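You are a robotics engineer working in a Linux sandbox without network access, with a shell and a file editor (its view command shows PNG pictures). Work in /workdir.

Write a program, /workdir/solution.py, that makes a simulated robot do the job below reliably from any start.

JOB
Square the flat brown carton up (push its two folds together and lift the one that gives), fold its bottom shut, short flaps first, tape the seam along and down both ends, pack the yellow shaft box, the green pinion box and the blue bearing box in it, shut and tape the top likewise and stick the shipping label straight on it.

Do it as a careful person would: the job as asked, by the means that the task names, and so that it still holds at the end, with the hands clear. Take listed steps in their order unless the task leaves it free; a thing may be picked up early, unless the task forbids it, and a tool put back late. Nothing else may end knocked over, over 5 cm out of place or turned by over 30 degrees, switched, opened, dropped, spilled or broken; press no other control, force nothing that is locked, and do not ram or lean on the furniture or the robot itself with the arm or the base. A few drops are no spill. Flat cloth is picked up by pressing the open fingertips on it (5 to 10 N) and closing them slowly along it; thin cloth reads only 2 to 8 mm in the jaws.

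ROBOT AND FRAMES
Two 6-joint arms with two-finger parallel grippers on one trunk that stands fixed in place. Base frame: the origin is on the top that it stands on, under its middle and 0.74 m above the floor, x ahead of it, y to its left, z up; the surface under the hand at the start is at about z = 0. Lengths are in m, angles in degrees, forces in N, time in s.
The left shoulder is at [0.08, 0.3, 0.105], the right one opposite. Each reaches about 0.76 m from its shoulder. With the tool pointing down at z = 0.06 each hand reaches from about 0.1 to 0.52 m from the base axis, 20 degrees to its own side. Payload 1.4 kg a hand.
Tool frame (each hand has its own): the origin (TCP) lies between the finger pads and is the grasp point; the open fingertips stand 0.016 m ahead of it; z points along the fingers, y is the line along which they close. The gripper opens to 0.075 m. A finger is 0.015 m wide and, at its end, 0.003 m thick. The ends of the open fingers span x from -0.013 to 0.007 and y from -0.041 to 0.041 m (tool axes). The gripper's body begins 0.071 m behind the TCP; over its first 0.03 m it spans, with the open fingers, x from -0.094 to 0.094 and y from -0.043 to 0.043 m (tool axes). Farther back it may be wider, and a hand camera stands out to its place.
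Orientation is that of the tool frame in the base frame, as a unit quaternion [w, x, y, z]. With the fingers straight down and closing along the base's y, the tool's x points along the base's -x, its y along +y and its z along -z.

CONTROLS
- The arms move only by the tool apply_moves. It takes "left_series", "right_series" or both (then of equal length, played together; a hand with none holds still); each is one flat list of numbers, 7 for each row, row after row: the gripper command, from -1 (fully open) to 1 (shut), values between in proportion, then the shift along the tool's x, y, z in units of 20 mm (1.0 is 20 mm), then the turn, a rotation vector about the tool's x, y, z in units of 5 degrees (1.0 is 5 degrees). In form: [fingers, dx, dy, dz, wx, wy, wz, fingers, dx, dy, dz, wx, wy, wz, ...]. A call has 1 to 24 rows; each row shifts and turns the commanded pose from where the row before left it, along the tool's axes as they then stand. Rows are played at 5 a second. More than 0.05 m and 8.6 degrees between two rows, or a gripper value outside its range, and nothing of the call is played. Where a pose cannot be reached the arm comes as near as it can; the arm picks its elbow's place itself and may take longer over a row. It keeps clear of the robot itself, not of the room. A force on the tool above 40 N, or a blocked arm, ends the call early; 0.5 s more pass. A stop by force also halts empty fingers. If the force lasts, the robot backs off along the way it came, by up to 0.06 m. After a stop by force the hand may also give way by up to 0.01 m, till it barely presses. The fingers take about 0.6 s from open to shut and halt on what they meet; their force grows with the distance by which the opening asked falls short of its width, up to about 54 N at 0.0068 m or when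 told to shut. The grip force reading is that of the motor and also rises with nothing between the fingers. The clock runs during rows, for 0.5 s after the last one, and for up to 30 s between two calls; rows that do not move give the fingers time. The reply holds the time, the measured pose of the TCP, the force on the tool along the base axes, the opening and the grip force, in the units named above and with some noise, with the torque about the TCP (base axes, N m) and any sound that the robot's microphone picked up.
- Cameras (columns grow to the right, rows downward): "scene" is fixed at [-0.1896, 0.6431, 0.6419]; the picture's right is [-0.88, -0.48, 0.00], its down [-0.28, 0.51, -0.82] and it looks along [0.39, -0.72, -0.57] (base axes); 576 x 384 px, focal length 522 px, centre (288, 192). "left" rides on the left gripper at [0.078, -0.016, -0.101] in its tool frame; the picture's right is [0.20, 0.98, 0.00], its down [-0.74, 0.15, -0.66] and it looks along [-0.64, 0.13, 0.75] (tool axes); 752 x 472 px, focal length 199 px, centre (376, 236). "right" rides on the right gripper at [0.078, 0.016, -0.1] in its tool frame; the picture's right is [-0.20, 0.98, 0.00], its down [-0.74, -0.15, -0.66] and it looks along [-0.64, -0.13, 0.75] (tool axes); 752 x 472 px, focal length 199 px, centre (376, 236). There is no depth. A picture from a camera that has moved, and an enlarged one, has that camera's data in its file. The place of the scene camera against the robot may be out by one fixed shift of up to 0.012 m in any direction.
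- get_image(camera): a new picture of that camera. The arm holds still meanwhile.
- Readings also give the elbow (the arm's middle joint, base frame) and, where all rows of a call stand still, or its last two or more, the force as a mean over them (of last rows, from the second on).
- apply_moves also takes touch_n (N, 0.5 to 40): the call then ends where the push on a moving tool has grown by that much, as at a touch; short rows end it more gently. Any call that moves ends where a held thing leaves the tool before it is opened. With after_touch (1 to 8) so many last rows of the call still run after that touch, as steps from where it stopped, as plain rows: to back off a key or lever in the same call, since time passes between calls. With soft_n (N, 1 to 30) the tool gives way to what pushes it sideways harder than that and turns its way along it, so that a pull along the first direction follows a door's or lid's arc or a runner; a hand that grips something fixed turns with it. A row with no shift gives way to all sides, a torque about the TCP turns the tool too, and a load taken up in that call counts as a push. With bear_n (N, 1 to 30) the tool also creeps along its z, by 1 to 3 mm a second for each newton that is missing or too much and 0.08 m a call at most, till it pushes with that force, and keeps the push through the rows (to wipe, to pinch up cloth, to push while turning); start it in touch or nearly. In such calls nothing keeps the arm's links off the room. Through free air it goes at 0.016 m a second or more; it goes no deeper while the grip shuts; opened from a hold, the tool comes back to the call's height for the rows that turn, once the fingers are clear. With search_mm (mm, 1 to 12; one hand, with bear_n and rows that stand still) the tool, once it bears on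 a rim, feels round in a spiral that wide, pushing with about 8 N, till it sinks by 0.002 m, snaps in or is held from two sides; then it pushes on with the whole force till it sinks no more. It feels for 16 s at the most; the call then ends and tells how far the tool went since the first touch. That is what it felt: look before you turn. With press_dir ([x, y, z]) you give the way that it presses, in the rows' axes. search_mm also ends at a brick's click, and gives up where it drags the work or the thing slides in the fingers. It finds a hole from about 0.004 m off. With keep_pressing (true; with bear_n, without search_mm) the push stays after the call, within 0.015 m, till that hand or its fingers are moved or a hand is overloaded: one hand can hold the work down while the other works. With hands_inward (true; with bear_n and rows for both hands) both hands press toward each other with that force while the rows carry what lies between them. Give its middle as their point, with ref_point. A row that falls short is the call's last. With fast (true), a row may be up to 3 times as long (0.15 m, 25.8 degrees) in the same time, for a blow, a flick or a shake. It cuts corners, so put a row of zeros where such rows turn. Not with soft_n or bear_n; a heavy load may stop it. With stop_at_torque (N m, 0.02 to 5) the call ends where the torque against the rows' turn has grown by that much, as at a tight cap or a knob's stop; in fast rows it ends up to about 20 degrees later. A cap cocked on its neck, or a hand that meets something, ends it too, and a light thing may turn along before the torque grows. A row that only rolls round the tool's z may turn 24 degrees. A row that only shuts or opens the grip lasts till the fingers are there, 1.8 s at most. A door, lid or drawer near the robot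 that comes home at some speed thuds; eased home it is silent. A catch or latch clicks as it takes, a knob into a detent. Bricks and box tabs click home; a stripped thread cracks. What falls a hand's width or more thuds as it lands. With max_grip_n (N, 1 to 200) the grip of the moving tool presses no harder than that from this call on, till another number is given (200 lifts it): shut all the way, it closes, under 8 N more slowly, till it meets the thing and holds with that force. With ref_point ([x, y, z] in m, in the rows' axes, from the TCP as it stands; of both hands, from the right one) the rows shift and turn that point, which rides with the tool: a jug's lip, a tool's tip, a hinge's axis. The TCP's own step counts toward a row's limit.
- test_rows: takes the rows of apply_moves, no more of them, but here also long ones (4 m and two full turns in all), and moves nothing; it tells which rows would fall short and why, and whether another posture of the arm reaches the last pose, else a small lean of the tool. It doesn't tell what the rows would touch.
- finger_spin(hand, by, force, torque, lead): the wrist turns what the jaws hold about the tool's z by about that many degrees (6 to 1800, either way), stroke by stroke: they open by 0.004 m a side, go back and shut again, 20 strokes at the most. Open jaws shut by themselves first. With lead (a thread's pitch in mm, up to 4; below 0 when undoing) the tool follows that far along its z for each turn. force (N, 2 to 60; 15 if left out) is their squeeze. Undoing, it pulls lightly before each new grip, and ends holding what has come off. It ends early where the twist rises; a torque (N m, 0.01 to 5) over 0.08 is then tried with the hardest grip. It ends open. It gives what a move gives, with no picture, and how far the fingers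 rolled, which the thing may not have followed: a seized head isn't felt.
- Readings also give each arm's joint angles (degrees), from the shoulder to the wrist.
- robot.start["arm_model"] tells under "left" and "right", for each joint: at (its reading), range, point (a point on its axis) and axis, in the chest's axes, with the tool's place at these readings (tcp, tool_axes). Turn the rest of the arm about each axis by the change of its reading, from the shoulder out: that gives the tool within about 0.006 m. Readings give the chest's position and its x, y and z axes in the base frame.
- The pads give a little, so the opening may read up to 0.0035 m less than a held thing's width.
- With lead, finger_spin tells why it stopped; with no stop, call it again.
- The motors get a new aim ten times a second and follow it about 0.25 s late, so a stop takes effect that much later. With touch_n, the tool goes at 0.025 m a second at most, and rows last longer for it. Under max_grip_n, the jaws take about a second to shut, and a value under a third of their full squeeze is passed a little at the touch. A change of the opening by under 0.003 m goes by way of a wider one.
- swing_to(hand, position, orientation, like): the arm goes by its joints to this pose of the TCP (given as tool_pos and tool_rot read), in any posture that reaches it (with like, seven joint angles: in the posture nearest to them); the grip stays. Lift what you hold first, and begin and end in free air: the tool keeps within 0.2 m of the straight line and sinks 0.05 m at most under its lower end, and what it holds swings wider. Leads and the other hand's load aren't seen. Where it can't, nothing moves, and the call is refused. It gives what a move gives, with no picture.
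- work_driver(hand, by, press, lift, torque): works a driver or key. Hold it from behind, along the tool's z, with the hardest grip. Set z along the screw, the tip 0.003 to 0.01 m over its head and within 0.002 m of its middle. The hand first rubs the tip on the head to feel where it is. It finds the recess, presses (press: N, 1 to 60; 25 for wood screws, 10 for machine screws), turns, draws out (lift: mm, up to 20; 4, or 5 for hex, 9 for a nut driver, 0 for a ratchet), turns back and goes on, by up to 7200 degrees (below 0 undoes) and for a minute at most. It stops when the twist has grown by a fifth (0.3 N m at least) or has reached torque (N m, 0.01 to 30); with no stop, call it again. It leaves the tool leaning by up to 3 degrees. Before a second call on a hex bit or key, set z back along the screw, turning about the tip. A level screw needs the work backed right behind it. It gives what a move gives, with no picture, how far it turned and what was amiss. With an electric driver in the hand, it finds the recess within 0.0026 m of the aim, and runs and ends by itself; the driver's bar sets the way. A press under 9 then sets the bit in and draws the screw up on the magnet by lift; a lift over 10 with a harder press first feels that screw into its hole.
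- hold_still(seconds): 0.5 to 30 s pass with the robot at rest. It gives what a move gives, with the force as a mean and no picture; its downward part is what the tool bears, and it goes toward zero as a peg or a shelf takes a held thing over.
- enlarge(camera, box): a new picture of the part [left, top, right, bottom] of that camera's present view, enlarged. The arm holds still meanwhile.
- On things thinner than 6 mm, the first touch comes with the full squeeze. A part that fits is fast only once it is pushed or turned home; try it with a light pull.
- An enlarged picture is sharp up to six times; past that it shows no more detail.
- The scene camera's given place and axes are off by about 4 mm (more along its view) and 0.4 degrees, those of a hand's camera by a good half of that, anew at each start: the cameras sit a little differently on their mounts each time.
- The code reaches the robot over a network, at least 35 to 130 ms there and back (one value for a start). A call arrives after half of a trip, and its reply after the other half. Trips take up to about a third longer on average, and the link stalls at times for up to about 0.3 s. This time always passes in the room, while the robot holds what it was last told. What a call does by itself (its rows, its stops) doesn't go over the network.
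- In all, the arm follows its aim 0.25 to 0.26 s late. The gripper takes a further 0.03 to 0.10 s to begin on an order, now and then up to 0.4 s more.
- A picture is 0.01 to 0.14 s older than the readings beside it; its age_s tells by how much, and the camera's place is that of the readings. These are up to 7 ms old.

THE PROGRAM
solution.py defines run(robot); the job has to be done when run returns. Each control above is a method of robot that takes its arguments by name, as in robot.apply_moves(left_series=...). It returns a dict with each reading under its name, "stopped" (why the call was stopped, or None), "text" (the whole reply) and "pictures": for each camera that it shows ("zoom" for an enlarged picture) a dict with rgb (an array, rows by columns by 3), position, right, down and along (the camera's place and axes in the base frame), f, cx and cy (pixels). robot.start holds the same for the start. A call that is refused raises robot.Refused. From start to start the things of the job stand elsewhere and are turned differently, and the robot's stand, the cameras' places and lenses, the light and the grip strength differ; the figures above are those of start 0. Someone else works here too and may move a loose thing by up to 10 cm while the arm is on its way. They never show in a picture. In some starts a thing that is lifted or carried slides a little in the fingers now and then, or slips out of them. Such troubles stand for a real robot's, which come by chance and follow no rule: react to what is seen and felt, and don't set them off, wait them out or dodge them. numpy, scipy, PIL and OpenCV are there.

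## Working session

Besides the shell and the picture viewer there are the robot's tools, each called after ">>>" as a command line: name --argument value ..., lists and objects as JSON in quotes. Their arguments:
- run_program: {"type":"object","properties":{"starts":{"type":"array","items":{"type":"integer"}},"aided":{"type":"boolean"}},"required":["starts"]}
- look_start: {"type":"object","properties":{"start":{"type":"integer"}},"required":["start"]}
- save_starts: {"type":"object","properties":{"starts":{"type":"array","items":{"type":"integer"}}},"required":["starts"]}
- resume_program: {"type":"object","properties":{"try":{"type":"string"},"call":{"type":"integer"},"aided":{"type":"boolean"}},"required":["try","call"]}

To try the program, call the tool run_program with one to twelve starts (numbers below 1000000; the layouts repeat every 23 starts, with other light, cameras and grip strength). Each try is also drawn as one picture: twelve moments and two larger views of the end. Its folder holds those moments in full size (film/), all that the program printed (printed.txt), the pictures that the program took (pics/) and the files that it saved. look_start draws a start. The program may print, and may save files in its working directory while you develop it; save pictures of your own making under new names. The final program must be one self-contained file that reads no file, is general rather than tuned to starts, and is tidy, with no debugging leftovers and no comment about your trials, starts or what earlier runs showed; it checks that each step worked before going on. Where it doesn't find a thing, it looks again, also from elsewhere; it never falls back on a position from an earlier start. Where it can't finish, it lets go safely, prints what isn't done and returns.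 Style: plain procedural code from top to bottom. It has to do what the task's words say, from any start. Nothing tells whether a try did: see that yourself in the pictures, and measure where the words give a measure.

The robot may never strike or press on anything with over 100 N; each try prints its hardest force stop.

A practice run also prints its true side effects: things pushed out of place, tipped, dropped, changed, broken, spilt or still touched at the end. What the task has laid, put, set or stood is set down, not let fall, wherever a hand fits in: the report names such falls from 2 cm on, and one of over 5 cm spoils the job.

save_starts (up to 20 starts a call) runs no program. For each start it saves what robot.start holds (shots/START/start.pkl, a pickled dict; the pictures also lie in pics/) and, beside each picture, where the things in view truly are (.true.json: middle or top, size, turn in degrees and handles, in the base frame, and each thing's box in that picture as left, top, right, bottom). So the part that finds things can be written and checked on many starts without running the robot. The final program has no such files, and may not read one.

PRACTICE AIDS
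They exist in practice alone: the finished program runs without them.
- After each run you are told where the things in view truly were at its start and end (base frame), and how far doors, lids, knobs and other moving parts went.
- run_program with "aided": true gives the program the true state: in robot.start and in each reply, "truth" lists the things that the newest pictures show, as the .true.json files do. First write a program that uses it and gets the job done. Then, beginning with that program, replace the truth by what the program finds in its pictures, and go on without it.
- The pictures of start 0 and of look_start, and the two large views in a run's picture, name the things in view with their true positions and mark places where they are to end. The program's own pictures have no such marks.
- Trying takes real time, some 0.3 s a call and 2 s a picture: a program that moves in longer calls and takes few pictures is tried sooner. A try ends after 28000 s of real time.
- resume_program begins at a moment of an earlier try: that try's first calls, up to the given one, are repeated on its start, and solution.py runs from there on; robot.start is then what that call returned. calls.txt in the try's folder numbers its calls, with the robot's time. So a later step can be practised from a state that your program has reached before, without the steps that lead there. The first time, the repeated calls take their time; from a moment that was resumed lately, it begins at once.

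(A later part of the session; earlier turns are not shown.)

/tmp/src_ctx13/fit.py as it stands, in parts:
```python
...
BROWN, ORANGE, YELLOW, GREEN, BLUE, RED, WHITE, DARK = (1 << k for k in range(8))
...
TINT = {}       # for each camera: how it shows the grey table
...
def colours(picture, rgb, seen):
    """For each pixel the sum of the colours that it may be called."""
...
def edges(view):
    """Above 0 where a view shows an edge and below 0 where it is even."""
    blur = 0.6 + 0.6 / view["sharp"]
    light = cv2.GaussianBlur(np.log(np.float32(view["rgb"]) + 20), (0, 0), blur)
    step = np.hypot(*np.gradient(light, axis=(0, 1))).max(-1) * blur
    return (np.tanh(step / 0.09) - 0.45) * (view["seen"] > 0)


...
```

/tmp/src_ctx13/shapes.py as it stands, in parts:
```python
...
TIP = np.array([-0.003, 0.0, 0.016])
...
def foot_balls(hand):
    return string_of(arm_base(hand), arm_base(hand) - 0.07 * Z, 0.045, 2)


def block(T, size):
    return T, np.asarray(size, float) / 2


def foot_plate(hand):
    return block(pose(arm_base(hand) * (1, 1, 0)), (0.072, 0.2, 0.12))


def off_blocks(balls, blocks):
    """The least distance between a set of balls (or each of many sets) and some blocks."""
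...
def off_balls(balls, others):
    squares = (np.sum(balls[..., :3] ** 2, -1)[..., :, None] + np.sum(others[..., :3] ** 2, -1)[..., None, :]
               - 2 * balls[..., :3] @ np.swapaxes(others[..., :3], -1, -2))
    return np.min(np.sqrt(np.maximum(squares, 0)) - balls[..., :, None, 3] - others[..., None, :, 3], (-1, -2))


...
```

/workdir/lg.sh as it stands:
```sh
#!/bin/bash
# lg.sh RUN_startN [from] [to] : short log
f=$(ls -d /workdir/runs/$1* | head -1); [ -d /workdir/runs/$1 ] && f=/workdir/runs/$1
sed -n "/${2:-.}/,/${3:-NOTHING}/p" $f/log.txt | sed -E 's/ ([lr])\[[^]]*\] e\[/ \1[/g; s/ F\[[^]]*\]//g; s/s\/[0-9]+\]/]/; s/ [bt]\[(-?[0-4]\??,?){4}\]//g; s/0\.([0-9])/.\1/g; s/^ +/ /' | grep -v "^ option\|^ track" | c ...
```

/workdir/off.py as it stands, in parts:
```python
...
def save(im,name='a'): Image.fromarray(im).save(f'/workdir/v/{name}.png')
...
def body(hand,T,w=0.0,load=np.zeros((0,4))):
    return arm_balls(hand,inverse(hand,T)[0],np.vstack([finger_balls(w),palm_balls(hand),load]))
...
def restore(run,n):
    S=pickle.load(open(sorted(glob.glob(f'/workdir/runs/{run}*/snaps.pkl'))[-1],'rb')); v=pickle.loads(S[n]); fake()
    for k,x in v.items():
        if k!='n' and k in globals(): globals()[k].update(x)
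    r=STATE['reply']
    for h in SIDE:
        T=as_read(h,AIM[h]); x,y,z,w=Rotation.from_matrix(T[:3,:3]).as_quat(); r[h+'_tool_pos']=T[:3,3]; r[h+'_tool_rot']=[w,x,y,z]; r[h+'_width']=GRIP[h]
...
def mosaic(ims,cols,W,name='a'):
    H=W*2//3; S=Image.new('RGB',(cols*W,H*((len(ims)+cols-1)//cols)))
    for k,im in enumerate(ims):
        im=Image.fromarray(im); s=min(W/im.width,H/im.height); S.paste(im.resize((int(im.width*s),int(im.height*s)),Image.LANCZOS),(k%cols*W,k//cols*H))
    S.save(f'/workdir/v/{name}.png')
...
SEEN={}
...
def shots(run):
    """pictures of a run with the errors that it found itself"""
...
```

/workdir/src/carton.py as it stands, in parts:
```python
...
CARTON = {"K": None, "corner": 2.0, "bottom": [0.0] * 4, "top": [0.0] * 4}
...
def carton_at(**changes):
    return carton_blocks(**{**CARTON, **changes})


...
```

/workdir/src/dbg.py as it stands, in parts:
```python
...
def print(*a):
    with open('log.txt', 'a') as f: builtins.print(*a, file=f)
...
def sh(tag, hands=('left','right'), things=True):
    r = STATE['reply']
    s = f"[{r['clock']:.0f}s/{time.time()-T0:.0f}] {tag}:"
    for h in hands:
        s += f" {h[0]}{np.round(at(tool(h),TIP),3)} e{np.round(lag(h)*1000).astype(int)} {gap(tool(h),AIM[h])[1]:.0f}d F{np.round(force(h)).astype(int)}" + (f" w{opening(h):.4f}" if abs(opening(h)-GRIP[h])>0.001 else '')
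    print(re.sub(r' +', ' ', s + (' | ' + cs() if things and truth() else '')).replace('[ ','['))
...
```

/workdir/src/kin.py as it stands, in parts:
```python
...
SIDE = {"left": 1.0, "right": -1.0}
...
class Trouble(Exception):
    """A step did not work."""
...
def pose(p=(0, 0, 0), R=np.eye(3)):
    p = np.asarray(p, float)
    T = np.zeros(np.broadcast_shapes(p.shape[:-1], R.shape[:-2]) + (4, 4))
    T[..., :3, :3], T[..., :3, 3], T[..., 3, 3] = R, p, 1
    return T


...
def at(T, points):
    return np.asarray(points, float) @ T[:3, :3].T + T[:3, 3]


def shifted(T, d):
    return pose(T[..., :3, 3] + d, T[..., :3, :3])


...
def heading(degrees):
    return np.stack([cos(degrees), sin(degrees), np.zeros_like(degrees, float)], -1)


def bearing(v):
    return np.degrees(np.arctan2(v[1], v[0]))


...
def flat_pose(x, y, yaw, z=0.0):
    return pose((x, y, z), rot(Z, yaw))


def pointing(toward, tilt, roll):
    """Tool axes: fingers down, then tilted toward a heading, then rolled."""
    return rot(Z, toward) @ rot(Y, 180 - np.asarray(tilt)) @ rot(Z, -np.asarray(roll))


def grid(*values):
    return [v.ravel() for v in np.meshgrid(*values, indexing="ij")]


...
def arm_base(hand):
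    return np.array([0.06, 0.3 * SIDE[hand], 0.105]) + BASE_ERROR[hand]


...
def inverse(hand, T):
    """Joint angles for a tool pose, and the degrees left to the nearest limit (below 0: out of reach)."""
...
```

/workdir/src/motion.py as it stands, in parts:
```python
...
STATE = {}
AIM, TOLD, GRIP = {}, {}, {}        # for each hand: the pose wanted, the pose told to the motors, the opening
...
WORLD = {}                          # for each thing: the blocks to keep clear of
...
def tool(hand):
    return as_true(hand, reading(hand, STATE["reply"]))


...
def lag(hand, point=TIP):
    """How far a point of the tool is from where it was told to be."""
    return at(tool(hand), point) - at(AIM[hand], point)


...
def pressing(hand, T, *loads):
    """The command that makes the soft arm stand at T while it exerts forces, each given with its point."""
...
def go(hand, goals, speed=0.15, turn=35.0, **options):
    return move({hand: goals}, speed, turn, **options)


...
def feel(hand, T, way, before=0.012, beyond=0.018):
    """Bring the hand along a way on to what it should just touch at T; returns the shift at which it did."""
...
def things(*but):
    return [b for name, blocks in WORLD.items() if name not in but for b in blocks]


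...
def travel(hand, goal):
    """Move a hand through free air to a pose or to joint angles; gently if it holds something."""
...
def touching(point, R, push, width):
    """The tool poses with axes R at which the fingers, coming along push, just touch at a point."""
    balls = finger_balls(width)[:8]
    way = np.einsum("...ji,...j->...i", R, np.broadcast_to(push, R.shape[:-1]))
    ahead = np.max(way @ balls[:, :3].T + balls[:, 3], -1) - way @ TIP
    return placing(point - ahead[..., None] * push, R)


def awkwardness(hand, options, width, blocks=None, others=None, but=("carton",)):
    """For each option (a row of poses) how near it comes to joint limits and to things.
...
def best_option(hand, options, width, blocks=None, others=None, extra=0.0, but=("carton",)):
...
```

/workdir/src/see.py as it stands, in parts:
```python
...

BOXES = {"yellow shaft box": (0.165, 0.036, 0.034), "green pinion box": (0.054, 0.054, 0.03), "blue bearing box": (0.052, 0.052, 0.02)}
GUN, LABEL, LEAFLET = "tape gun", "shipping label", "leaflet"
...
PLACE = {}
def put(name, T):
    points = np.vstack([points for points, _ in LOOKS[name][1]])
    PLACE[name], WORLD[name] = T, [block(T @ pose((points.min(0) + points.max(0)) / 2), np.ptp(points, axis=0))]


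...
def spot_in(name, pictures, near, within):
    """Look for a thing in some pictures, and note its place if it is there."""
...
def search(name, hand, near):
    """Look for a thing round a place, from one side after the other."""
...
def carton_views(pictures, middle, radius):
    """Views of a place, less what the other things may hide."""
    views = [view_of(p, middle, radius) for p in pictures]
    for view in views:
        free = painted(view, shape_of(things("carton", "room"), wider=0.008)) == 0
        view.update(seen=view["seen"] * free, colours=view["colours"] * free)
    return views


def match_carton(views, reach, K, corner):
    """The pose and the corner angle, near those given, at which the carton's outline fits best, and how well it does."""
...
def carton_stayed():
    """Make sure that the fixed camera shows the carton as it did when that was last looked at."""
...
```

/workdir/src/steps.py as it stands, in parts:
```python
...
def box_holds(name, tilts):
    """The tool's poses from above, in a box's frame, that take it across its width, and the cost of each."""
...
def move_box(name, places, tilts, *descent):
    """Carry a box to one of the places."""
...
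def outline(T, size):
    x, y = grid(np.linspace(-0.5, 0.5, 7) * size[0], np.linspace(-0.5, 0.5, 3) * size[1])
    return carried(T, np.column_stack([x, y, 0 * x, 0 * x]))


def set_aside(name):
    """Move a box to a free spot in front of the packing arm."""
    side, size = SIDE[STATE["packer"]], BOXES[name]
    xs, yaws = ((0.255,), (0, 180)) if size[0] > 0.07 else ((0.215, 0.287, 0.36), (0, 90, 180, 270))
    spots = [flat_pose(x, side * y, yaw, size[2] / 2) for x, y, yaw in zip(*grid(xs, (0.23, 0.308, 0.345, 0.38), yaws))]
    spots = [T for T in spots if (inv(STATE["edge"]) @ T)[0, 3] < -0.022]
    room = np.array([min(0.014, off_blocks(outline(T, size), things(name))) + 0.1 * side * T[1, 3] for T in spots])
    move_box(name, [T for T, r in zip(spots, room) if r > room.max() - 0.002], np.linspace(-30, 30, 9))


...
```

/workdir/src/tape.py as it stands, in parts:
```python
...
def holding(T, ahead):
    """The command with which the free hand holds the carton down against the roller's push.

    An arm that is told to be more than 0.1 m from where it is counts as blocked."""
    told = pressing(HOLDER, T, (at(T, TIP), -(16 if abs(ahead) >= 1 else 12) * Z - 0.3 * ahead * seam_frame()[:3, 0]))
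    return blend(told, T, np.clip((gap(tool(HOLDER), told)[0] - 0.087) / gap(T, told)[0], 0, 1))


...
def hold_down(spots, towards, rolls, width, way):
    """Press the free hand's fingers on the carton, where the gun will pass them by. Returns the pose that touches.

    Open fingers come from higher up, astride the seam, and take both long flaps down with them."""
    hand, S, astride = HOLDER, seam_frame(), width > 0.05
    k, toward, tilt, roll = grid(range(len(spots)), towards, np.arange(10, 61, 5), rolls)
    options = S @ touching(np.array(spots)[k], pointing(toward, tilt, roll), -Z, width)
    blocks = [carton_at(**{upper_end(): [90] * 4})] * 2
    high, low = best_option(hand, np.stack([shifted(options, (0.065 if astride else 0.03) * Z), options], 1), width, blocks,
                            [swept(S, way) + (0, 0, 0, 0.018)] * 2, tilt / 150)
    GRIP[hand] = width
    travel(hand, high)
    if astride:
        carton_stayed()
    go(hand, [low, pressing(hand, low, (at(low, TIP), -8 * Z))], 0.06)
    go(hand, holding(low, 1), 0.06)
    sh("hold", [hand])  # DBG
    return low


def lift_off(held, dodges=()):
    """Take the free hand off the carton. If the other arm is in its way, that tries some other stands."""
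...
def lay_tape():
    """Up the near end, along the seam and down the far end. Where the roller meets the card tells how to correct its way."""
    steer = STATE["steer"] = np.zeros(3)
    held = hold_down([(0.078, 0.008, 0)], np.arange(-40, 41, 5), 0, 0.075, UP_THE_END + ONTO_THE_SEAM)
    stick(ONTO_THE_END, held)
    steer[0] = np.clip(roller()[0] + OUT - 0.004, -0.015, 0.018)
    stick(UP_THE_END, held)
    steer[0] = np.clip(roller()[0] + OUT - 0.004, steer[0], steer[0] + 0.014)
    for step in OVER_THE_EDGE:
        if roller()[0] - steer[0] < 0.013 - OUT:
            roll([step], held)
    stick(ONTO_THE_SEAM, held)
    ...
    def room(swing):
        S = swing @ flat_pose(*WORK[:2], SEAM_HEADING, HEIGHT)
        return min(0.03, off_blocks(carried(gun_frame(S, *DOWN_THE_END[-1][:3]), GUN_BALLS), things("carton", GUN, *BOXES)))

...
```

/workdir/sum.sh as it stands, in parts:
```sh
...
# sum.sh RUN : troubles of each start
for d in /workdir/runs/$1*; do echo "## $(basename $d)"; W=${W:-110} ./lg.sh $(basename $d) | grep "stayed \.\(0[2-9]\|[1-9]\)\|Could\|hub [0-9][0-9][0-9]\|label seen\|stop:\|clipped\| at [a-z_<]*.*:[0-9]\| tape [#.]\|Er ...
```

```bash
cd /workdir && cat > /tmp/a.py <<'EOF'
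exec(open('/workdir/off.py').read())
P=shots('082_start166')
ims=[]
for n,c in ((354,YELLOW),(500,BROWN),(501,BROWN)):
    p=[p for p in P if p['n']==n][0]
    col=colours(p,p['rgb'],~p['robot']); m=p['rgb'].copy(); m[(col&c)>0]=(255,0,255)
    ims+=[p['rgb'],m]
mosaic(ims,2,620); print(TINT)
EOF
python3 /tmp/a.py
```

```text
{'left': array([0.9571, 1.    , 1.039 ]), 'right': array([0.9961, 1.    , 1.    ]), 'scene': array([1.    , 1.    , 1.0146])}
```

View /workdir/v/a.png

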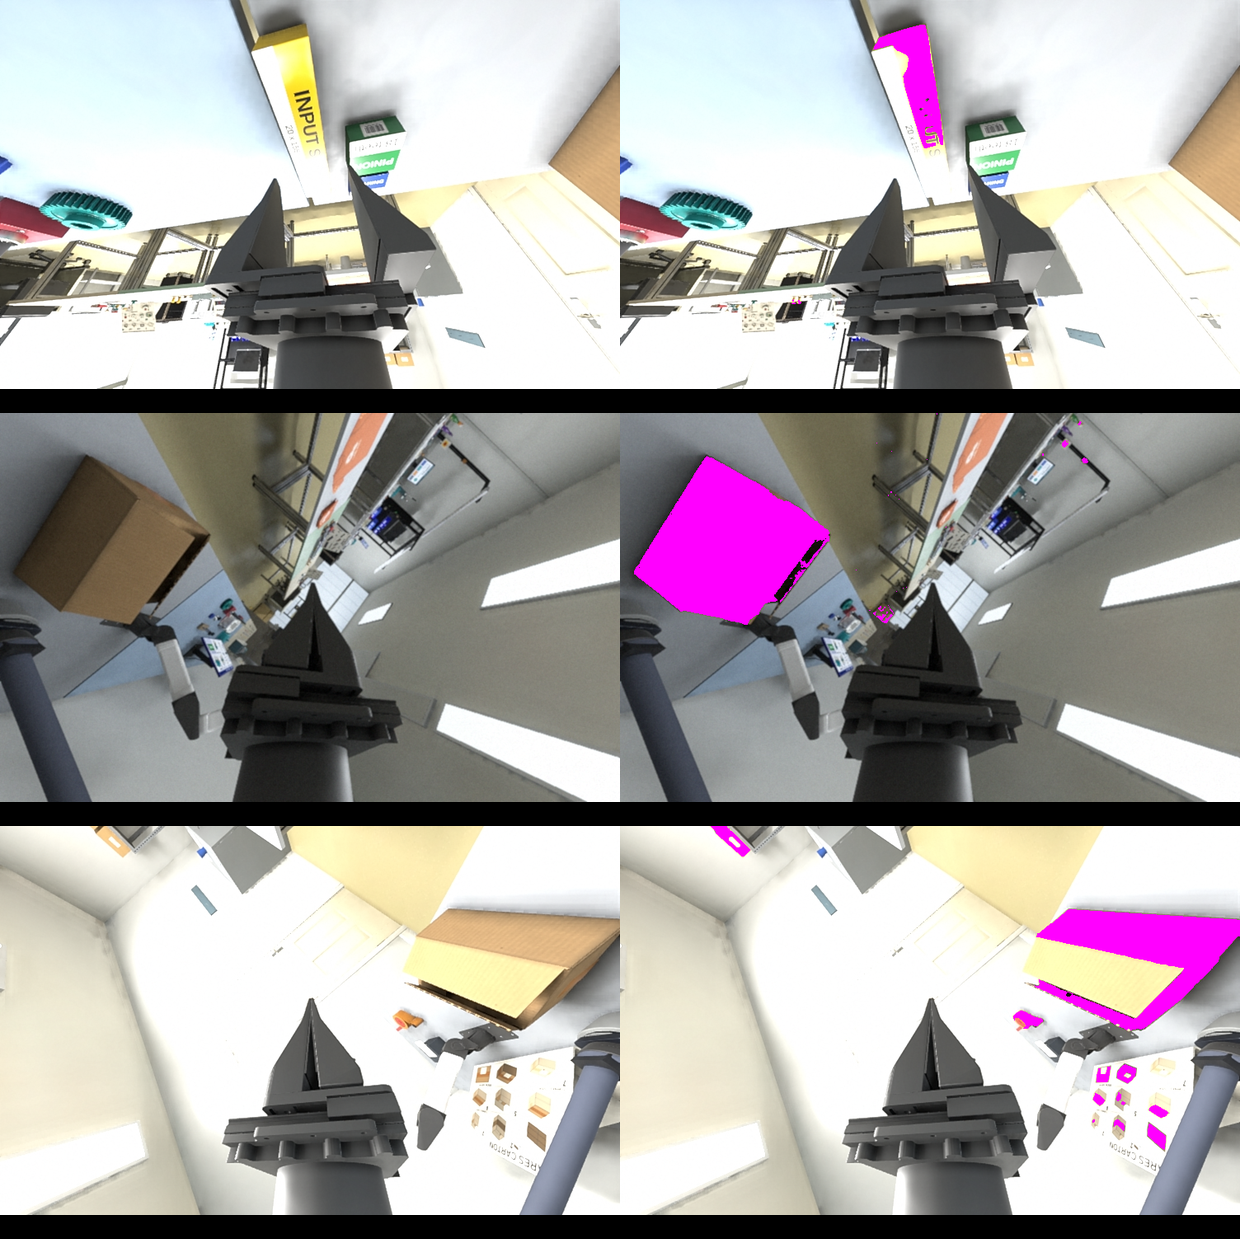

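```bash
cd /workdir && sed -n '/def true_pose/,$p' src/dbg.py; grep -n "def overview" -A12 src/*.py | cut -d- -f3-; ls *.py; cat > /tmp/a.py <<'EOF'
import glob,numpy as np
from PIL import Image
out=[]
for d in sorted(glob.glob('runs/07[349]_*')+glob.glob('runs/08[02]_*')+glob.glob('runs/058_*')):
    r=[]
    for c in ('left','right','scene'):
        fs=sorted(glob.glob(d+f'/pics/*_{c}.png'))[::4][:8]
        r.append(np.mean([(np.array(Image.open(f).convert('RGB')).max(-1)>=252).mean() for f in fs]) if fs else 0)
    out.append((max(r),d[5:],np.round(r,2)))
for o in sorted(out,reverse=True,key=lambda o:o[0])[:10]: print(o[1:])
print(len(out))
EOF
python3 /tmp/a.py
```

```text
def true_pose(name, T=None):
    t = (T or SEEN).get({GUN: 'red tape gun'}.get(name, name))
    if not t: return None
    P = pose(t['centre'], rot(Z, t['yaw'] + 90 * (name in (LABEL, LEAFLET))))
    return P @ pose([0.1415, -0.0505, 0]) if name == GUN else P
def dbg_thing(name, T, alike, pictures):
    U = true_pose(name); c = (-0.18, 0.03, 0) if name == GUN else (0, 0, 0)
    print('   saw', name, pictures[0]['camera'] if len(pictures) == 1 else len(pictures), T[:2, 3].round(3), f'{alike:.2f}', *(() if U is None else ('err', ((at(T, c) - at(U, c))[:2] * 1000).round().astype(int), round(wrap(bearing(T[:3, 0]) - bearing(U[:3, 0])), 1))))
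def lab(tag):
    t=truth().get('shipping label'); S=seam_frame()
    print('   label',tag,t and ((1000*at(inv(S),t['centre'])).round(), round(wrap(t['yaw']-bearing(S[:3,0]),90)), t['tilt'], t['foot_top_z']),STATE['reply'].get('heard',''), round(opening(labeller()),4))
def dbg_carton(alike, found):
    c = STATE.get('true carton') or (true_carton() if STATE.get('truth') else {}); s = f"   carton {alike:.2f} c{found['corner']:.0f}"
    if c.get('fresh'): s += f" err {((found['K'][:3,3]-c['K'][:3,3])*1000).round().astype(int)} {np.degrees(rotvec(found['K'][:3,:3]@c['K'][:3,:3].T)).round().astype(int)} c{found['corner']-c['corner']:.1f}"
    else: s += f" {found['K'][:3,3].round(3)} {bearing(found['K'][:3,0]):.0f}"
    print(s)
def force(hand):
    reply = STATE["reply"]
    return np.array(reply.get(hand + "_mean force", reply[hand + "_ft_force"]))


src/pictures.py:76:def overview():
    """Pictures of the work place from both hands at rest."""
    for hand in SIDE:
        travel(hand, rest_pose(hand))
    return [take(hand) for hand in SIDE]


def look(hand, eye, target):
    """Take a hand's camera near a place and picture a target from there, clear of the fingers."""
    toward, tilt, roll, k = grid(np.arange(0, 360, 20), np.arange(0, 91, 15), np.arange(-120, 121, 30), range(5))
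    easy = arm_base(hand) + 0.2 * heading(bearing(target - arm_base(hand))) + 0.22 * Z
    eyes = eye + np.outer((0, 0.15, 0.35, 0.6, 1), easy - eye)[k]
    options = placing(eyes, pointing(toward, tilt, roll), EYE[hand][:3, 3])
astride.py
cal.py
costs.py
dry.py
ed.py
fitarm.py
fitk.py
heard.py
holds.py
off.py
sheet.py
solution.py
sq.py
t.py
('082_start166', array([0.03, 0.35, 0.  ]))
('074_start101', array([0.06, 0.01, 0.  ]))
('074_start99', array([0.06, 0.01, 0.  ]))
('080_start146', array([0.03, 0.06, 0.02]))
('079_start129', array([0.06, 0.  , 0.01]))
('058_start4', array([0.05, 0.03, 0.05]))
('074_start106', array([0.05, 0.03, 0.  ]))
('074_start92', array([0.  , 0.05, 0.03]))
('058_start2', array([0.03, 0.05, 0.02]))
('082_start202', array([0.03, 0.04, 0.02]))
70
```

```bash
cd /workdir && cat ed.py | head -20; cp -r src /tmp/src_ctx15; python3 - <<'EOF'
import re
def sub(f,a,b):
    s=open(f).read(); assert s.count(a)==1,(f,a,s.count(a)); open(f,'w').write(s.replace(a,b))
sub('src/fit.py','''"""Above 0 where a view shows an edge and below 0 where it is even."""''','''"""Above 0 where a view shows an edge, and below 0 where it is even without being overexposed."""''')
sub('src/fit.py','''(np.tanh(step / 0.09) - 0.45) *''','''(np.tanh(step / 0.09) - 0.45 * (view["rgb"].min(-1) < 245)) *''')
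sub('src/see.py','''"""Views of a place, less what the other things may hide."""''','''"""Views of a place, less what the other things may hide and what may be overexposed card."""''')
sub('src/see.py','''wider=0.008)) == 0
''','''wider=0.008)) == 0
        free &= (view["rgb"][..., 0] < 248) | (view["colours"] & (BROWN | WHITE) > 0)
''')
EOF
cat > /tmp/a.py <<'EOF'
exec(open('/workdir/off.py').read())
P=shots('082_start166')
def setup(p):
    for k in ('CARTON','WORLD','PLACE'): globals()[k].clear(); globals()[k].update(p['snap'][k])
    SEEN.update(p['truth'])
for p in P:
    if p['camera']=='right' and 350<p['n']<440 and 'yellow shaft box' in p['truth']:
        setup(p); n='yellow shaft box'; put(n,flat_pose(.255,-.38,0,.017)); print(p['n']); spot_in(n,[p],PLACE[n][:3,3],0.12)
for a,b in zip(P,P[1:]):
    if a['camera']=='left' and b['camera']=='right' and b['n']==a['n']+1 and a['n']>100:
        setup(a); views=carton_views([a,b],CARTON['K'][:3,3],0.28); al,f=match_carton(views,0.02,CARTON['K'],CARTON['corner']); print(a['n'],round(al,2),end='; ')
EOF
python3 /tmp/a.py
```

```text
def path(f): return f if '.' in f else f'/workdir/src/{f}.py'
def sub(f,a,b,n=1):
    f=path(f); s=open(f).read(); assert a in s,(f,a); open(f,'w').write(s.replace(a,b) if n==0 else s.replace(a,b,n))
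def cut(f,a,b,new=''):
    """replace from the start of a up to the start of b (or the end)"""
    f=path(f); s=open(f).read(); i=s.index(a); j=s.index(b,i+1) if b else len(s); open(f,'w').write(s[:i]+new+s[j:])
354
   saw yellow shaft box right [ 0.257 -0.38 ] 0.73 err [0 2] 0.4
358
   saw yellow shaft box right [ 0.256 -0.384] 0.81 err [-1 -2] -4.2
362
   saw yellow shaft box right [ 0.258 -0.379] 0.71 err [1 3] 0.4
374
   saw yellow shaft box right [ 0.255 -0.38 ] 0.74 err [0 2] 0.2
387
   saw yellow shaft box right [ 0.254 -0.379] 0.70 err [-1  3] -0.1
391
   saw yellow shaft box right [ 0.256 -0.379] 0.72 err [1 3] -0.1
403
   saw yellow shaft box right [ 0.255 -0.38 ] 0.72 err [0 2] 0.2
416
   saw yellow shaft box right [ 0.254 -0.386] 0.78 err [-1 -4] -0.9
420
   saw yellow shaft box right [ 0.257 -0.379] 0.74 err [2 3] 0.9
432
   saw yellow shaft box right [ 0.258 -0.38 ] 0.73 err [1 2] 0.1
123 0.93; 128 0.95; 165 0.93; 170 0.94; 183 0.95; 196 0.93; 208 0.89; 221 0.94; 233 0.92; 238 0.92; 306 0.93; 311 0.93; 323 0.93; 335 0.93; 348 0.94; 381 0.94; 410 0.94; 488 0.95; 500 0.86; 505 0.88; 513 0.88; 518 0.87; 526 0.88; 531 0.9; 596 0.89; 601 0.92; 614 0.87; 619 0.88; 627 0.88; 632 0.88; 
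```

```bash
cd /workdir && W=220 ./lg.sh 082_start173 "fold the top" | grep -v "^#" | head -30; tail -25 runs/082_start173/printed.txt | cut -c1-300 | grep -v "^ " | tail -8; python3 -c "
from PIL import Image
im=Image.open('runs/082_start173/film.png'); im.crop((0,400,1280,1000)).save('v/a.png')"
```

```text
== call 464: fold the top shut
 pair 1548 222 cost .92 .17 room .144
[764] squeeze: l[-21 26 -22] 8d r[6 -10 -1] 3d | K[.25 .006 .052] yaw23 up+z~0 c89 b[90?,90,90?,90?] t[88,52,88,52]
[766] half: l[-20 33 -18] 9d r[9 -9 -1] 3d | K[.245 .009 .052] yaw25 up+z~0 c89 b[90?,90,90?,90?] t[88,52,88,52]
[767] carried: l[-20 39 -12] 10d r[10 -8 -1] 3d | K[.238 .013 .052] yaw27 up+z~0 c89 b[90?,90,90?,90?] t[88,52,88,52]
 carton .92 c91 err [3 0 1] [0 0 1] c1.6
 carton .99 c91 err [3 0 1] [0 0 1] c1.6
[777] brought: | K[.238 .014 .052] yaw26 up+z~0 c89 b[90?,90?,90?,90?] t[88,52,88,52]
 saw tape gun left [.44  .164] .84 err [-1  1] -.5
 stop: stopped in row 1 (left hand): the held thing left the tool; the commanded pose is now the measured one
 saw tape gun left [.627 .125] .07 err [  58 -127] -98.2
Could not tape the top: the tape gun is nowhere to be seen.
 at tape_seam:2150 with_gun:2110 lost:1642 search:1158
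== call 505: trouble
 saw tape gun left [.628 .159] .11 err [ 88 -92] -89.1
 saw tape gun scene [.463 .029] .45 err [  66 -121] -31.5
Could not let go: the tape gun is nowhere to be seen.
 carton .89 c90 err [1 0 1] [0 0 1] c1.3
 carton .95 c90 err [1 0 1] [0 0 1] c1.3
 saw tape gun left [.618 .123] .00 err [ 141 -109] -68.1
 saw tape gun scene [.474 .053] .42 err [  67 -115] -38.0
Could not tape the top: the tape gun is nowhere to be seen.
 at tape_seam:2150 with_gun:2106 take_gun:1929 still_there:1167 search:1158
== call 550: trouble
 saw tape gun left [.602 .14 ] .06 err [127 -92] -67.8
 saw tape gun scene [.473 .044] .42 err [  69 -119] -36.3
Could not let go: the tape gun is nowhere to be seen.
 carton .88 c90 err [1 0 1] [0 0 1] c1.1
 carton .94 c90 err [1 0 1] [0 0 1] c1.1
 saw tape gun left [.623 .178] .09 err [ 87 -73] -87.7
```

View /workdir/v/a.png

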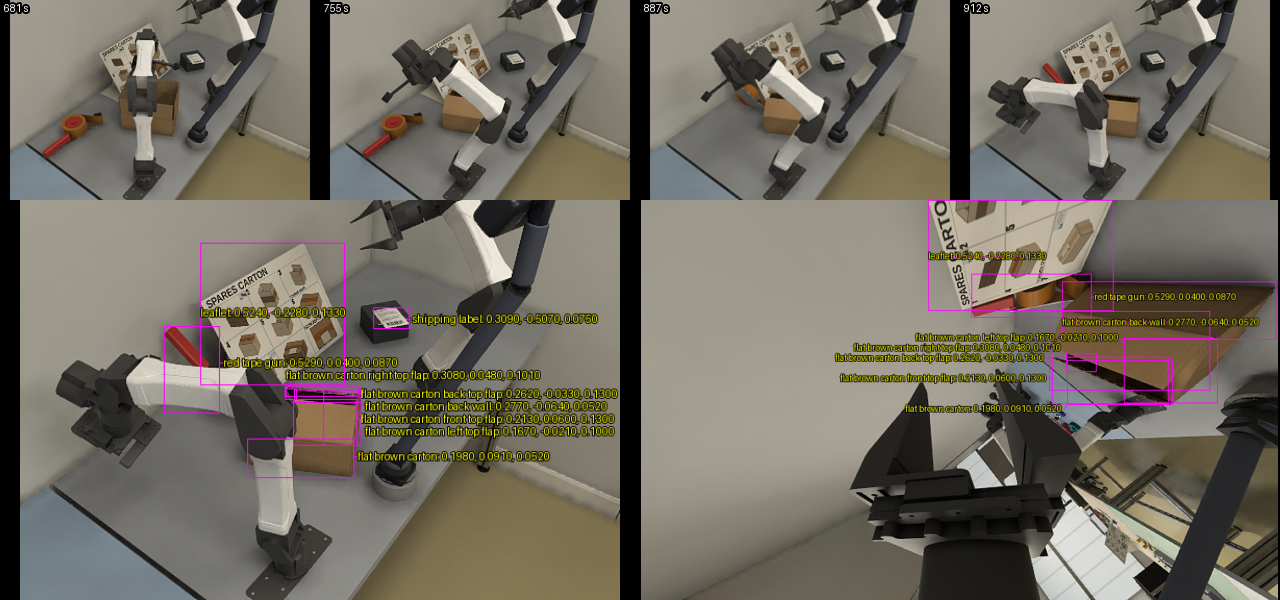

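```bash
cd /workdir && for f in $(grep -l "left the tool" runs/*/log.txt); do echo "## $f"; grep -B1 -A2 "stop:.*left the tool" $f | sed -E 's/ +/ /g; s/; the commanded.*//; s/stopped in //' | cut -c1-80 | tr '\n' '|'; echo; done; grep -c "hub [0-9][0-9][0-9]" runs/0[78]*/log.txt | grep -v ":0" | tr '\n' ' '; grep -n "^48[0-9]\|^49[0-5]" runs/082_start173/calls.txt | cut -c1-100
```

```text
## runs/013_start19/log.txt

## runs/014_start19/log.txt

## runs/015_start19/log.txt

## runs/021_start1/log.txt
[0s/0] start: | K[0.185 0.24 0.007] yaw90 up-y~0 c2 b[0?,0,0,0] t[0?,0,0,0]| stop: row 3 (right hand): the held thing left the tool| stop: row 20 (right hand): the held thing left the tool|[63s/109] cleared: | K[0.185 0.24 0.007] yaw90 up-y~0 c2 b[0?,0,0,0] t[0?,0,0,0]|{'yellow shaft box': array([ 0.26, -0.37]), 'green pinion box': array([ 0.3, -0.|
## runs/036_start12/log.txt
seen green pinion box [-0.003 -0.011 0. ]| stop: row 14 (left hand): the held thing left the tool|slipped left 12| TEXT 76 right hand out of reach, approached as far as the arm can: row 18 (row |
## runs/059_start19/log.txt
 saw blue bearing box right [ 0.276 -0.084] 0.60 err [24 -4] -175.6| stop: row 3 (right hand): the held thing left the tool| option right 616 cost 0.31 margin 24 room 0.024| saw blue bearing box right [ 0.297 -0.076] 0.36 err [28 14] -149.9|
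## runs/062_start17/log.txt
 saw yellow shaft box right [ 0.15 -0.211] 0.86 err [0 0] 0.3| stop: row 1 (right hand): the held thing left the tool| option right 509 cost 1.56 margin 1 room 0.037| saw yellow shaft box right [ 0.148 -0.197] 0.90 err [-1 2] -0.0|--| saw blue bearing box right [ 0.152 -0.043] 0.80 err [0 3] -1.3| stop: row 3 (right hand): the held thing left the tool| option right 901 cost 0.45 margin 12 room 0.065| saw blue bearing box right [ 0.153 -0.043] 0.85 err [0 1] -0.6|
## runs/064_start1/log.txt
 saw tape gun left [0.186 0.473] 0.90 err [-3 0] 0.6| stop: row 1 (left hand): the held thing left the tool| option left 412 cost 0.23 margin 26 room 0.039| saw tape gun left [0.154 0.435] 0.74 err [-1 -4] 0.6|
## runs/068_start16/log.txt
 saw yellow shaft box right [ 0.184 -0.223] 0.91 err [-2 -2] 0.7| stop: row 12 (right hand): the held thing left the tool| option right 1961 cost 1.12 margin 6 room 0.051| saw yellow shaft box right [ 0.282 -0.203] 0.35 err [40 98] 66.1|
## runs/071_start48/log.txt
 settle left 0.013 2.5| stop: row 1 (left hand): the held thing left the tool| option left 1779 cost 0.16 margin 18 room 0.067| saw tape gun left [0.381 0.127] 0.80 err [-1 2] 0.4|
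## runs/080_start156/log.txt
 saw tape gun left [0.247 0.515] 0.93 err [-3 0] 0.8| stop: row 8 (left hand): the held thing left the tool| option left 390 cost 0.12 margin 22 room 0.071| saw tape gun left [0.236 0.502] 0.71 err [-1 0] 0.9|
## runs/081_start156/log.txt
 saw tape gun left [0.255 0.534] 0.94 err [-2 0] 0.3| stop: row 8 (left hand): the held thing left the tool| option left 386 cost 0.10 margin 24 room 0.071| saw tape gun left [0.247 0.513] 0.70 err [-1 1] 0.9|
## runs/082_start173/log.txt
 saw tape gun left [0.44 0.164] 0.84 err [-1 1] -0.5| stop: row 1 (left hand): the held thing left the tool| option left 1474 cost 0.07 margin 27 room 0.070| option left 72 cost 0.33 margin 10 room 0.070|
runs/073_start69/log.txt:1 runs/073_start82/log.txt:1 runs/074_start107/log.txt:1 runs/074_start108/log.txt:3 runs/074_start110/log.txt:1 runs/074_start97/log.txt:1 runs/079_start127/log.txt:1 runs/079_start129/log.txt:1 runs/079_start134/log.txt:2 runs/080_start145/log.txt:1 runs/080_start151/log.txt:1 runs/080_start156/log.txt:2 runs/082_start161/log.txt:1 runs/082_start164/log.txt:2 runs/082_start166/log.txt:1 runs/082_start173/log.txt:1 480:480 784.2 s get_image
481:481 786.5 s apply_moves
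482:482 787.7 s apply_moves
483:483 788.7 s hold_still
484:484 788.8 s get_image
485:485 791.0 s apply_moves
486:486 791.1 s get_image
487:487 795.6 s apply_moves
488:488 796.3 s apply_moves
489:489 797.5 s apply_moves
490:490 799.6 s apply_moves
491:491 800.7 s hold_still
492:492 800.7 s get_image
493:493 800.8 s enlarge
494:494 802.1 s apply_moves
495:495 803.1 s hold_still
```

```bash
cd /workdir && cat > /tmp/a.py <<'EOF'
exec(open('/workdir/off.py').read())
restore('082_start175',86); name='green pinion box'; hand='right'; print(PLACE[name][:3,3],bearing(PLACE[name][:3,0]),arm_base(hand))
tilts=np.arange(-60,61,7.5)
holds,c0=box_holds(name,tilts); starts=PLACE[name]@holds
turn,tilt,along=grid(range(0,360,90),tilts,np.linspace(-.014,.014,5))
c=awkwardness(hand,np.stack([starts,shifted(starts,0.04*Z)],1),0.075,[carton_at()]*2,but=('carton',name)); m,room=STATE['why']
for k in np.argsort(c)[:14]:
    b=body(hand,starts[k],0.075)
    print(turn[k],tilt[k],along[k].round(3),c[k].round(2),m[k].round(),round(room.get(k,9),3),inverse(hand,starts[k])[0].round(),
      np.round([off_balls(b[:-18],b[-7:]),off_balls(b[:-14],foot_balls(hand)),off_blocks(b[:-14],[foot_plate(hand)]),off_blocks(b[:-3],things('carton',name))],3))
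EOF
python3 /tmp/a.py; grep -h "TEXT.*robot's" runs/0[5-8]*/log.txt | sed -E 's/.*would meet//; s/;.*//' | sort | uniq -c
```

```text
[ 0.1465 -0.3168  0.015 ] -89.56621012604982 [ 0.0724 -0.3023  0.1045]
90 0.0 0.014 28.23 15.0 -1.0 [-14. -34. 152.  62.   0.  14.] [-0.033 -0.025  0.03  -0.001]
90 0.0 0.007 28.23 14.0 -1.0 [-10. -34. 152.  62.   0.  11.] [-0.037 -0.027  0.03  -0.001]
90 0.0 0.0 28.24 14.0 -1.0 [ -7. -34. 152.  62.   0.   7.] [-0.038 -0.028  0.03   0.   ]
90 0.0 -0.007 28.24 14.0 -1.0 [ -4. -35. 152.  63.   0.   4.] [-0.036 -0.026  0.03   0.005]
90 0.0 -0.014 28.24 14.0 -1.0 [ -0. -35. 152.  63.   0.   1.] [-0.031 -0.024  0.03   0.011]
90 -7.5 0.014 28.24 14.0 -1.0 [-11. -23. 148.  62.  -2.  12.] [-0.04  -0.019  0.03  -0.004]
90 -7.5 0.007 28.25 14.0 -1.0 [ -9. -23. 149.  62.  -1.   9.] [-0.047 -0.021  0.03  -0.004]
90 -7.5 0.0 28.25 14.0 -1.0 [ -6. -24. 149.  62.  -1.   6.] [-0.049 -0.021  0.03  -0.002]
90 7.5 0.014 28.25 14.0 -1.0 [-17. -44. 154.  63.   2.  18.] [-0.023 -0.025  0.023 -0.021]
90 -7.5 -0.007 28.25 14.0 -1.0 [ -3. -24. 149.  63.  -0.   3.] [-0.043 -0.02   0.03   0.003]
90 -7.5 -0.014 28.25 14.0 -1.0 [ -0. -24. 149.  63.  -0.   0.] [-0.036 -0.018  0.03   0.009]
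90 7.5 0.007 28.27 13.0 -1.0 [-13. -45. 155.  63.   2.  14.] [-0.03  -0.028  0.023 -0.024]
90 -15.0 0.014 28.27 13.0 -1.0 [-10. -13. 145.  63.  -3.  10.] [-0.036 -0.006  0.031 -0.006]
90 7.5 0.0 28.28 13.0 -1.0 [ -9. -46. 155.  63.   1.   9.] [-0.034 -0.029  0.023 -0.026]
     28  the robot's body
```

```bash
cd /workdir && cat > /tmp/a.py <<'EOF'
exec(open('/workdir/off.py').read())
restore('082_start175',86); name='green pinion box'; hand='right'
del WORLD['yellow shaft box'], WORLD['blue bearing box']
def best(T,tilts):
    holds,c0=box_holds(name,tilts); starts=T@holds
    c=awkwardness(hand,np.stack([starts,shifted(starts,0.04*Z)],1),0.075,[[]]*2,but=('carton',name)); return (c+c0).min()
def drag(T):
    toward,tilt,roll=grid(range(0,360,20),range(10,71,10),(-90,-45,0,45,90,180))
    o=touching(at(T,0.015*Z),pointing(toward,tilt,roll),-Z,0.0)
    c=awkwardness(hand,np.stack([o,shifted(o,0.03*Z)],1),0.0,but=('carton',name)); k=c.argmin(); return c[k],toward[k],tilt[k],roll[k]
for y in np.arange(-0.38,0.06,0.04):
    s=f'{y:5.2f} '
    for x in np.arange(0.06,0.2,0.015):
        P=[flat_pose(x,y,a,0.015) for a in (0,22,45,67)]
        if off_blocks(outline(P[0],BOXES[name]),[foot_plate(hand)])<0 or np.hypot(x,y)<0.08: s+='  -  '; continue
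        s+=f" {sum(best(T,np.linspace(-30,30,9))>6 for T in P)}{sum(best(T,np.linspace(-60,60,17))>6 for T in P)}{'x' if drag(P[0])[0]>6 else ' '} "
    print(s)
print(drag(PLACE[name]))
EOF
time python3 /tmp/a.py
```

```text
-0.38   -    -    -    -    -    -   00   00   00   00  
-0.34   -    -    -    -    -    -   20   00   00   00  
-0.30   -    -    -    -    -    -   21   00   00   00  
-0.26   -    -    -    -    -    -   10   00   00   00  
-0.22   -    -    -    -    -    -   00   00   00   00  
-0.18   -    -    -    -    -    -   00   00   00   00  
-0.14  00   00   00   00   00   00   00   00   00   00  
-0.10  00   00   00   00   00   00   00   00   00   00  
-0.06  11   00   00   00   00   00   00   00   00   00  
-0.02   -    -   00   00   00   00   00   00   00   00  
 0.02   -    -   00   00   00   00   00   00   00   00  
(np.float64(0.8398324111252187), np.int64(120), np.int64(30), np.int64(180))
real	0m8.098s
user	0m7.612s
sys	0m0.683s
```

```bash
cd /workdir && python3 - <<'EOF'
exec(open('ed.py').read())
sub('steps','''def set_aside(name):
''','''def draw_out(name):
    """Slide a box that the open fingers can't get at into the open, under the shut fingertips."""
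    hand, size, top = STATE["packer"], BOXES[name], at(PLACE[name], BOXES[name][2] / 2 * Z)
    ways = heading(bearing((0.28, 0.25 * SIDE[hand], 0) - top) + np.arange(-60, 61, 15))
    around = things(name) + [foot_plate(hand), block(pose(), (0.1, 0.1, 0.1)), block(STATE["edge"] @ pose(0.1 * X), (0.2, 3, 3))]
    way = max(ways, key=lambda way: sum(min(0.03, off_blocks(outline(shifted(PLACE[name], far * way), size), around)) for far in (0.01, 0.03, 0.05)))
    options = touching(top, pointing(*grid(range(0, 360, 20), range(10, 61, 10), range(-90, 181, 45))), -Z, 0.0)
    track = best_option(hand, shifted(options[:, None], np.outer((0.03, 0, 0, 0.03), Z) + np.outer((0, 0, 0.05, 0.05), way)), 0.0, but=[name])
    GRIP[hand] = 0.0
    travel(hand, track[0])
    track = shifted(track, feel(hand, track[1], -Z))
    go(hand, [*(pressing(hand, T, (at(T, TIP), -4 * Z + 2 * way)) for T in track[1:3]), *track[2:]], 0.05)
    search(name, hand, top)


def set_aside(name):
''')
sub('steps','''    move_box(name, [T for T, r in zip(spots, room) if r > room.max() - 0.002], np.linspace(-30, 30, 9))
''','''    how = [T for T, r in zip(spots, room) if r > room.max() - 0.002], np.linspace(-30, 30, 9)
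    try:
        move_box(name, *how)
    except NoRoom:
        draw_out(name)
        move_box(name, *how)
''')
sub('tape','''    if astride:
        carton_stayed()
    go(hand, [low, pressing(hand, low, (at(low, TIP), -8 * Z))], 0.06)
    go(hand, holding(low, 1), 0.06)
    sh("hold", [hand])  # DBG
''','''    if astride:
        carton_stayed()
        high, low = shifted(np.array([high, low]), -(lag(hand) @ S[:3, 1]) * S[:3, 1])
    go(hand, [high, low, pressing(hand, low, (at(low, TIP), -8 * Z))], 0.06)
    go(hand, holding(low, 1), 0.06)
    sh("hold", [hand]); print("   holder", (1000 * (at(tool(hand), TIP) - at(low, TIP)) @ S[:3, :3]).round())  # DBG
    if astride and at(tool(hand), TIP)[2] > at(low, TIP)[2] + 0.006:
        raise Trouble("the long flaps do not go down")
''')
sub('tape','(0.078, 0.008, 0)','(0.078, 0.001, 0)')
EOF
./tl.sh 082_start168 1; W=200 ./lg.sh 082_start168 "pack the boxes" "trouble" | tail -8;  ./tl.sh 082_start161 2 | cut -c1-1500; sed -n '/^def bend/,$p' src/carton.py | grep -v '^$'
```

```text
[360] hold: r[26 32 65] 15d b[91,90,90,90];[-2 6 3] a77[-12 2 -11] K[0 -3] 0 ;[5 1 4] a78[-11 1 -10] K[0 -3] 0 ;[11 2 1] a79[-13 2 -8] K[0 -3] 0 ; stop: aside -.011;[-1 2 1] a77[-10 1 -10] K[0 8] 0 ;[6 -2 4] a78[-11 2 -10] K[0 8] 0 ;[11 0 2] a79[-13 2 -8] K[0 8] 0 ; stop: aside .022;[-1 0 3] a77[-11 1 -10] K[ 0 -14] 0 ;[5 -1 3] a78[-12 2 -9] K[ 0 -14] 0 ;[11 1 1] a79[-13 2 -8] K[ 0 -14] 0 ; stop: aside -.033;[-1 1 3] a77[-10 1 -10] K[0 19] 0 ;[6 -3 4] a78[-12 1 -10] K[0 19] 0 ;[11 -1 2] a79[-14 2 -9] K[0 19] 0 ;
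 carton .95 c92 err [-1  1  1] [0 0 0] c.6
 carton .88 c92 err [-1  1  1] [ 0  0 -1] c.6
[739] brought: | K[.247 -.002 .052] yaw-154 up+z~0 c91 b[90?,90?,90?,90?] t[92,22,80,-1]
 pair 1194 998 cost .10 .17 room .030
 stop: stopped in row 24 (left hand): the force on the tool passed its limit at 40 N (the readings are from after the stop); the commanded pose is now the measured one
Could not fold the top shut: a hand met something at the flaps.
 at fold_shut:2167 crease_long_flaps:1572 bend:1513
== call 447: trouble
[875] hold: r[30 45 62] 16d b[90,90,90,90] t[90,90,90,90];[2 6 -2] a77[-8 -4 -10] K[3 3] 1 ;[7 2 -1] a78[-7 -4 -9] K[3 3] 1 ;[11 2 -3] a79[-9 -4 -8] K[3 3] 1 rip;[13 -4 6] a78[-10 -3 -7] K[3 3] 1 rip;[12 2 -4] a78[-10 -4 -8] K[3 2] 1 rip;[13 2 -5] a78[-10 -3 -7] K[3 2] 1 rip;[14 0 -1] a77[-10 -4 -8] K[3 2] 1 ;[36 -4 4] a80[-9 -4 -7] K[3 2] 1 ;[16 -3 6] a78[-7 -4 -7] K[3 2] 1 ;[18 -1 5] a78[-7 -5 -6] K[3 2] 1 rip;[13 1 4] a78[-8 -5 -4] K[3 2] 1 rip;[897] hold: r[5 31 42] 11d w.0085 b[90,90,90,90] t[90,90,90,90];[9 -1 3] a78[-8 -5 -4] K[3 2] 1 rip;[9 3 2] a69[-8 -5 -3] K[3 2] 1 rip;[4 1 1] a54[-8 -5 -3] K[3 2] 1 rip;[5 1 0] a40[-9 -6 -1] K[3 2] 1 rip;[5 0 0] a35[-9 -6 -1] K[3 2] 1 ;[9 -2 -1] a33[-9 -6 -1] K[3 2] 1 ;[9 -2 3] a29[-8 -5 -1] K[3 2] 1 ;[5 1 1] a27[-5 -4 -1] K[3 2] 1 rip;[5 1 1] a27[-5 -4 -1] K[3 2] 1 ;[5 0 4] a27[-4 -4 -2] K[3 2] 1 rip, snap, rip;[4 1 -1] a44[-4 -4 -4] K[3 2] 1 ;[5 0 1] a52[-4 -4 -4] K[3 2] 1 snap;[6 -2 2] a53[-7 -5 -3] K[3 2] 1 ;[10 1 -2] a58[-6 -4 -3] K[3 2] 1 ;
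def bend(tracks, pushes, seconds):
    if move({hand: [pressing(hand, T, (at(T, TIP), push)) for T, push in zip(track, pushes[hand])][1:] for hand, track in tracks.items()}, 0.08):
        raise Trouble("a hand met something at the flaps")
    pause(seconds)
    sh("bent")  # DBG
def push_flap(hand, k, angles):
    """Bend one flap and let it spring back."""
    ways, cost, push = flap_options(hinge_frame(k), angles)
    track = best_option(hand, ways, 0.0, [flaps_at({k: a}) for a in angles], [body_now(OTHER[hand])] * len(angles), cost)
    approach({hand: track})
    bend({hand: track}, {hand: push}, 3)
    go(hand, track[-2:0:-1])
def crease_short_flaps():
    """Bend both in so far that they spring back to level.
    Over the packed boxes the far one can't go that far. It is held down until a long flap leans over it."""
    flaps, side = facing(CARTON["K"], False), facing(CARTON["K"], True)[HOLDER]
    packed = upper_end() == "top"
    angles = {TAPER: sweep(0, 133 if packed else 148), HOLDER: sweep(0, 148)}
    options, extra, pushes = {}, {}, {}
    for hand in SIDE:
        options[hand], extra[hand], pushes[hand] = flap_options(hinge_frame(flaps[hand]) @ pose(0.025 * packed * Y), angles[hand])
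    if packed:
        extra[TAPER] = extra[TAPER] + awkwardness(TAPER, options[TAPER][:, -1:], 0.0, [flaps_at({side: 50, flaps[TAPER]: 140})])
    tracks = best_pair(options, 0.0, [flaps_at({flaps[TAPER]: a, flaps[HOLDER]: b}) for a, b in zip(angles[TAPER], angles[HOLDER])], extra)
    approach(tracks)
    carton_stayed()
    bend(tracks, pushes, 4)
    if packed:
        low = tracks[TAPER][-1]
        move({HOLDER: tracks[HOLDER][-2:3:-1], TAPER: [pressing(TAPER, low, (at(low, TIP), -9 * Z))] * 6}, 0.12)
        set_carton(top=[{flaps[TAPER]: 133, flaps[HOLDER]: 88}.get(k, 0) for k in range(4)])
        sh("held")  # DBG
        push_flap(HOLDER, side, sweep(0, 50, 4))
        tracks = {TAPER: np.array([*tracks[TAPER], low])}
    move({hand: track[-2:3:-1] for hand, track in tracks.items()}, 0.12)
    sh("free")  # DBG
    set_carton(**{upper_end(): [28 * (packed and k == side) if k % 2 else 88 for k in range(4)]})
def crease_long_flaps():
    """Bend both down flat; they spring back half way.
    One that already leans in goes first. It then holds the short flaps and the carton down for the other one."""
    flaps = facing(CARTON["K"], True)
    now = {hand: CARTON[upper_end()][k] for hand, k in flaps.items()}
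    angles = {hand: sweep(min(now[hand], 25), 90, 7) for hand in SIDE}
    second, first = sorted(SIDE, key=now.get)
    if now[first] > now[second] + 15:
        angles = {first: np.append(angles[first], [90] * 7), second: np.insert(angles[second], 1, [angles[second][0]] * 7)}
    options, extra, pushes = {}, {}, {}
    for hand in SIDE:
        options[hand], extra[hand], pushes[hand] = flap_options(hinge_frame(flaps[hand]), angles[hand])
    pushes[first][8:] *= 2.3
    tracks = best_pair(options, 0.0, [flaps_at({flaps["left"]: a, flaps["right"]: b}) for a, b in zip(angles["left"], angles["right"])], extra)
    approach(tracks)
    carton_stayed()
    bend(tracks, pushes, 4)
    move({first: tracks[first][6:1:-1], second: tracks[second][-2:-7:-1]}, 0.12)
    sh("free")  # DBG
    set_carton(**{upper_end(): [88, 50, 88, 50]})
```

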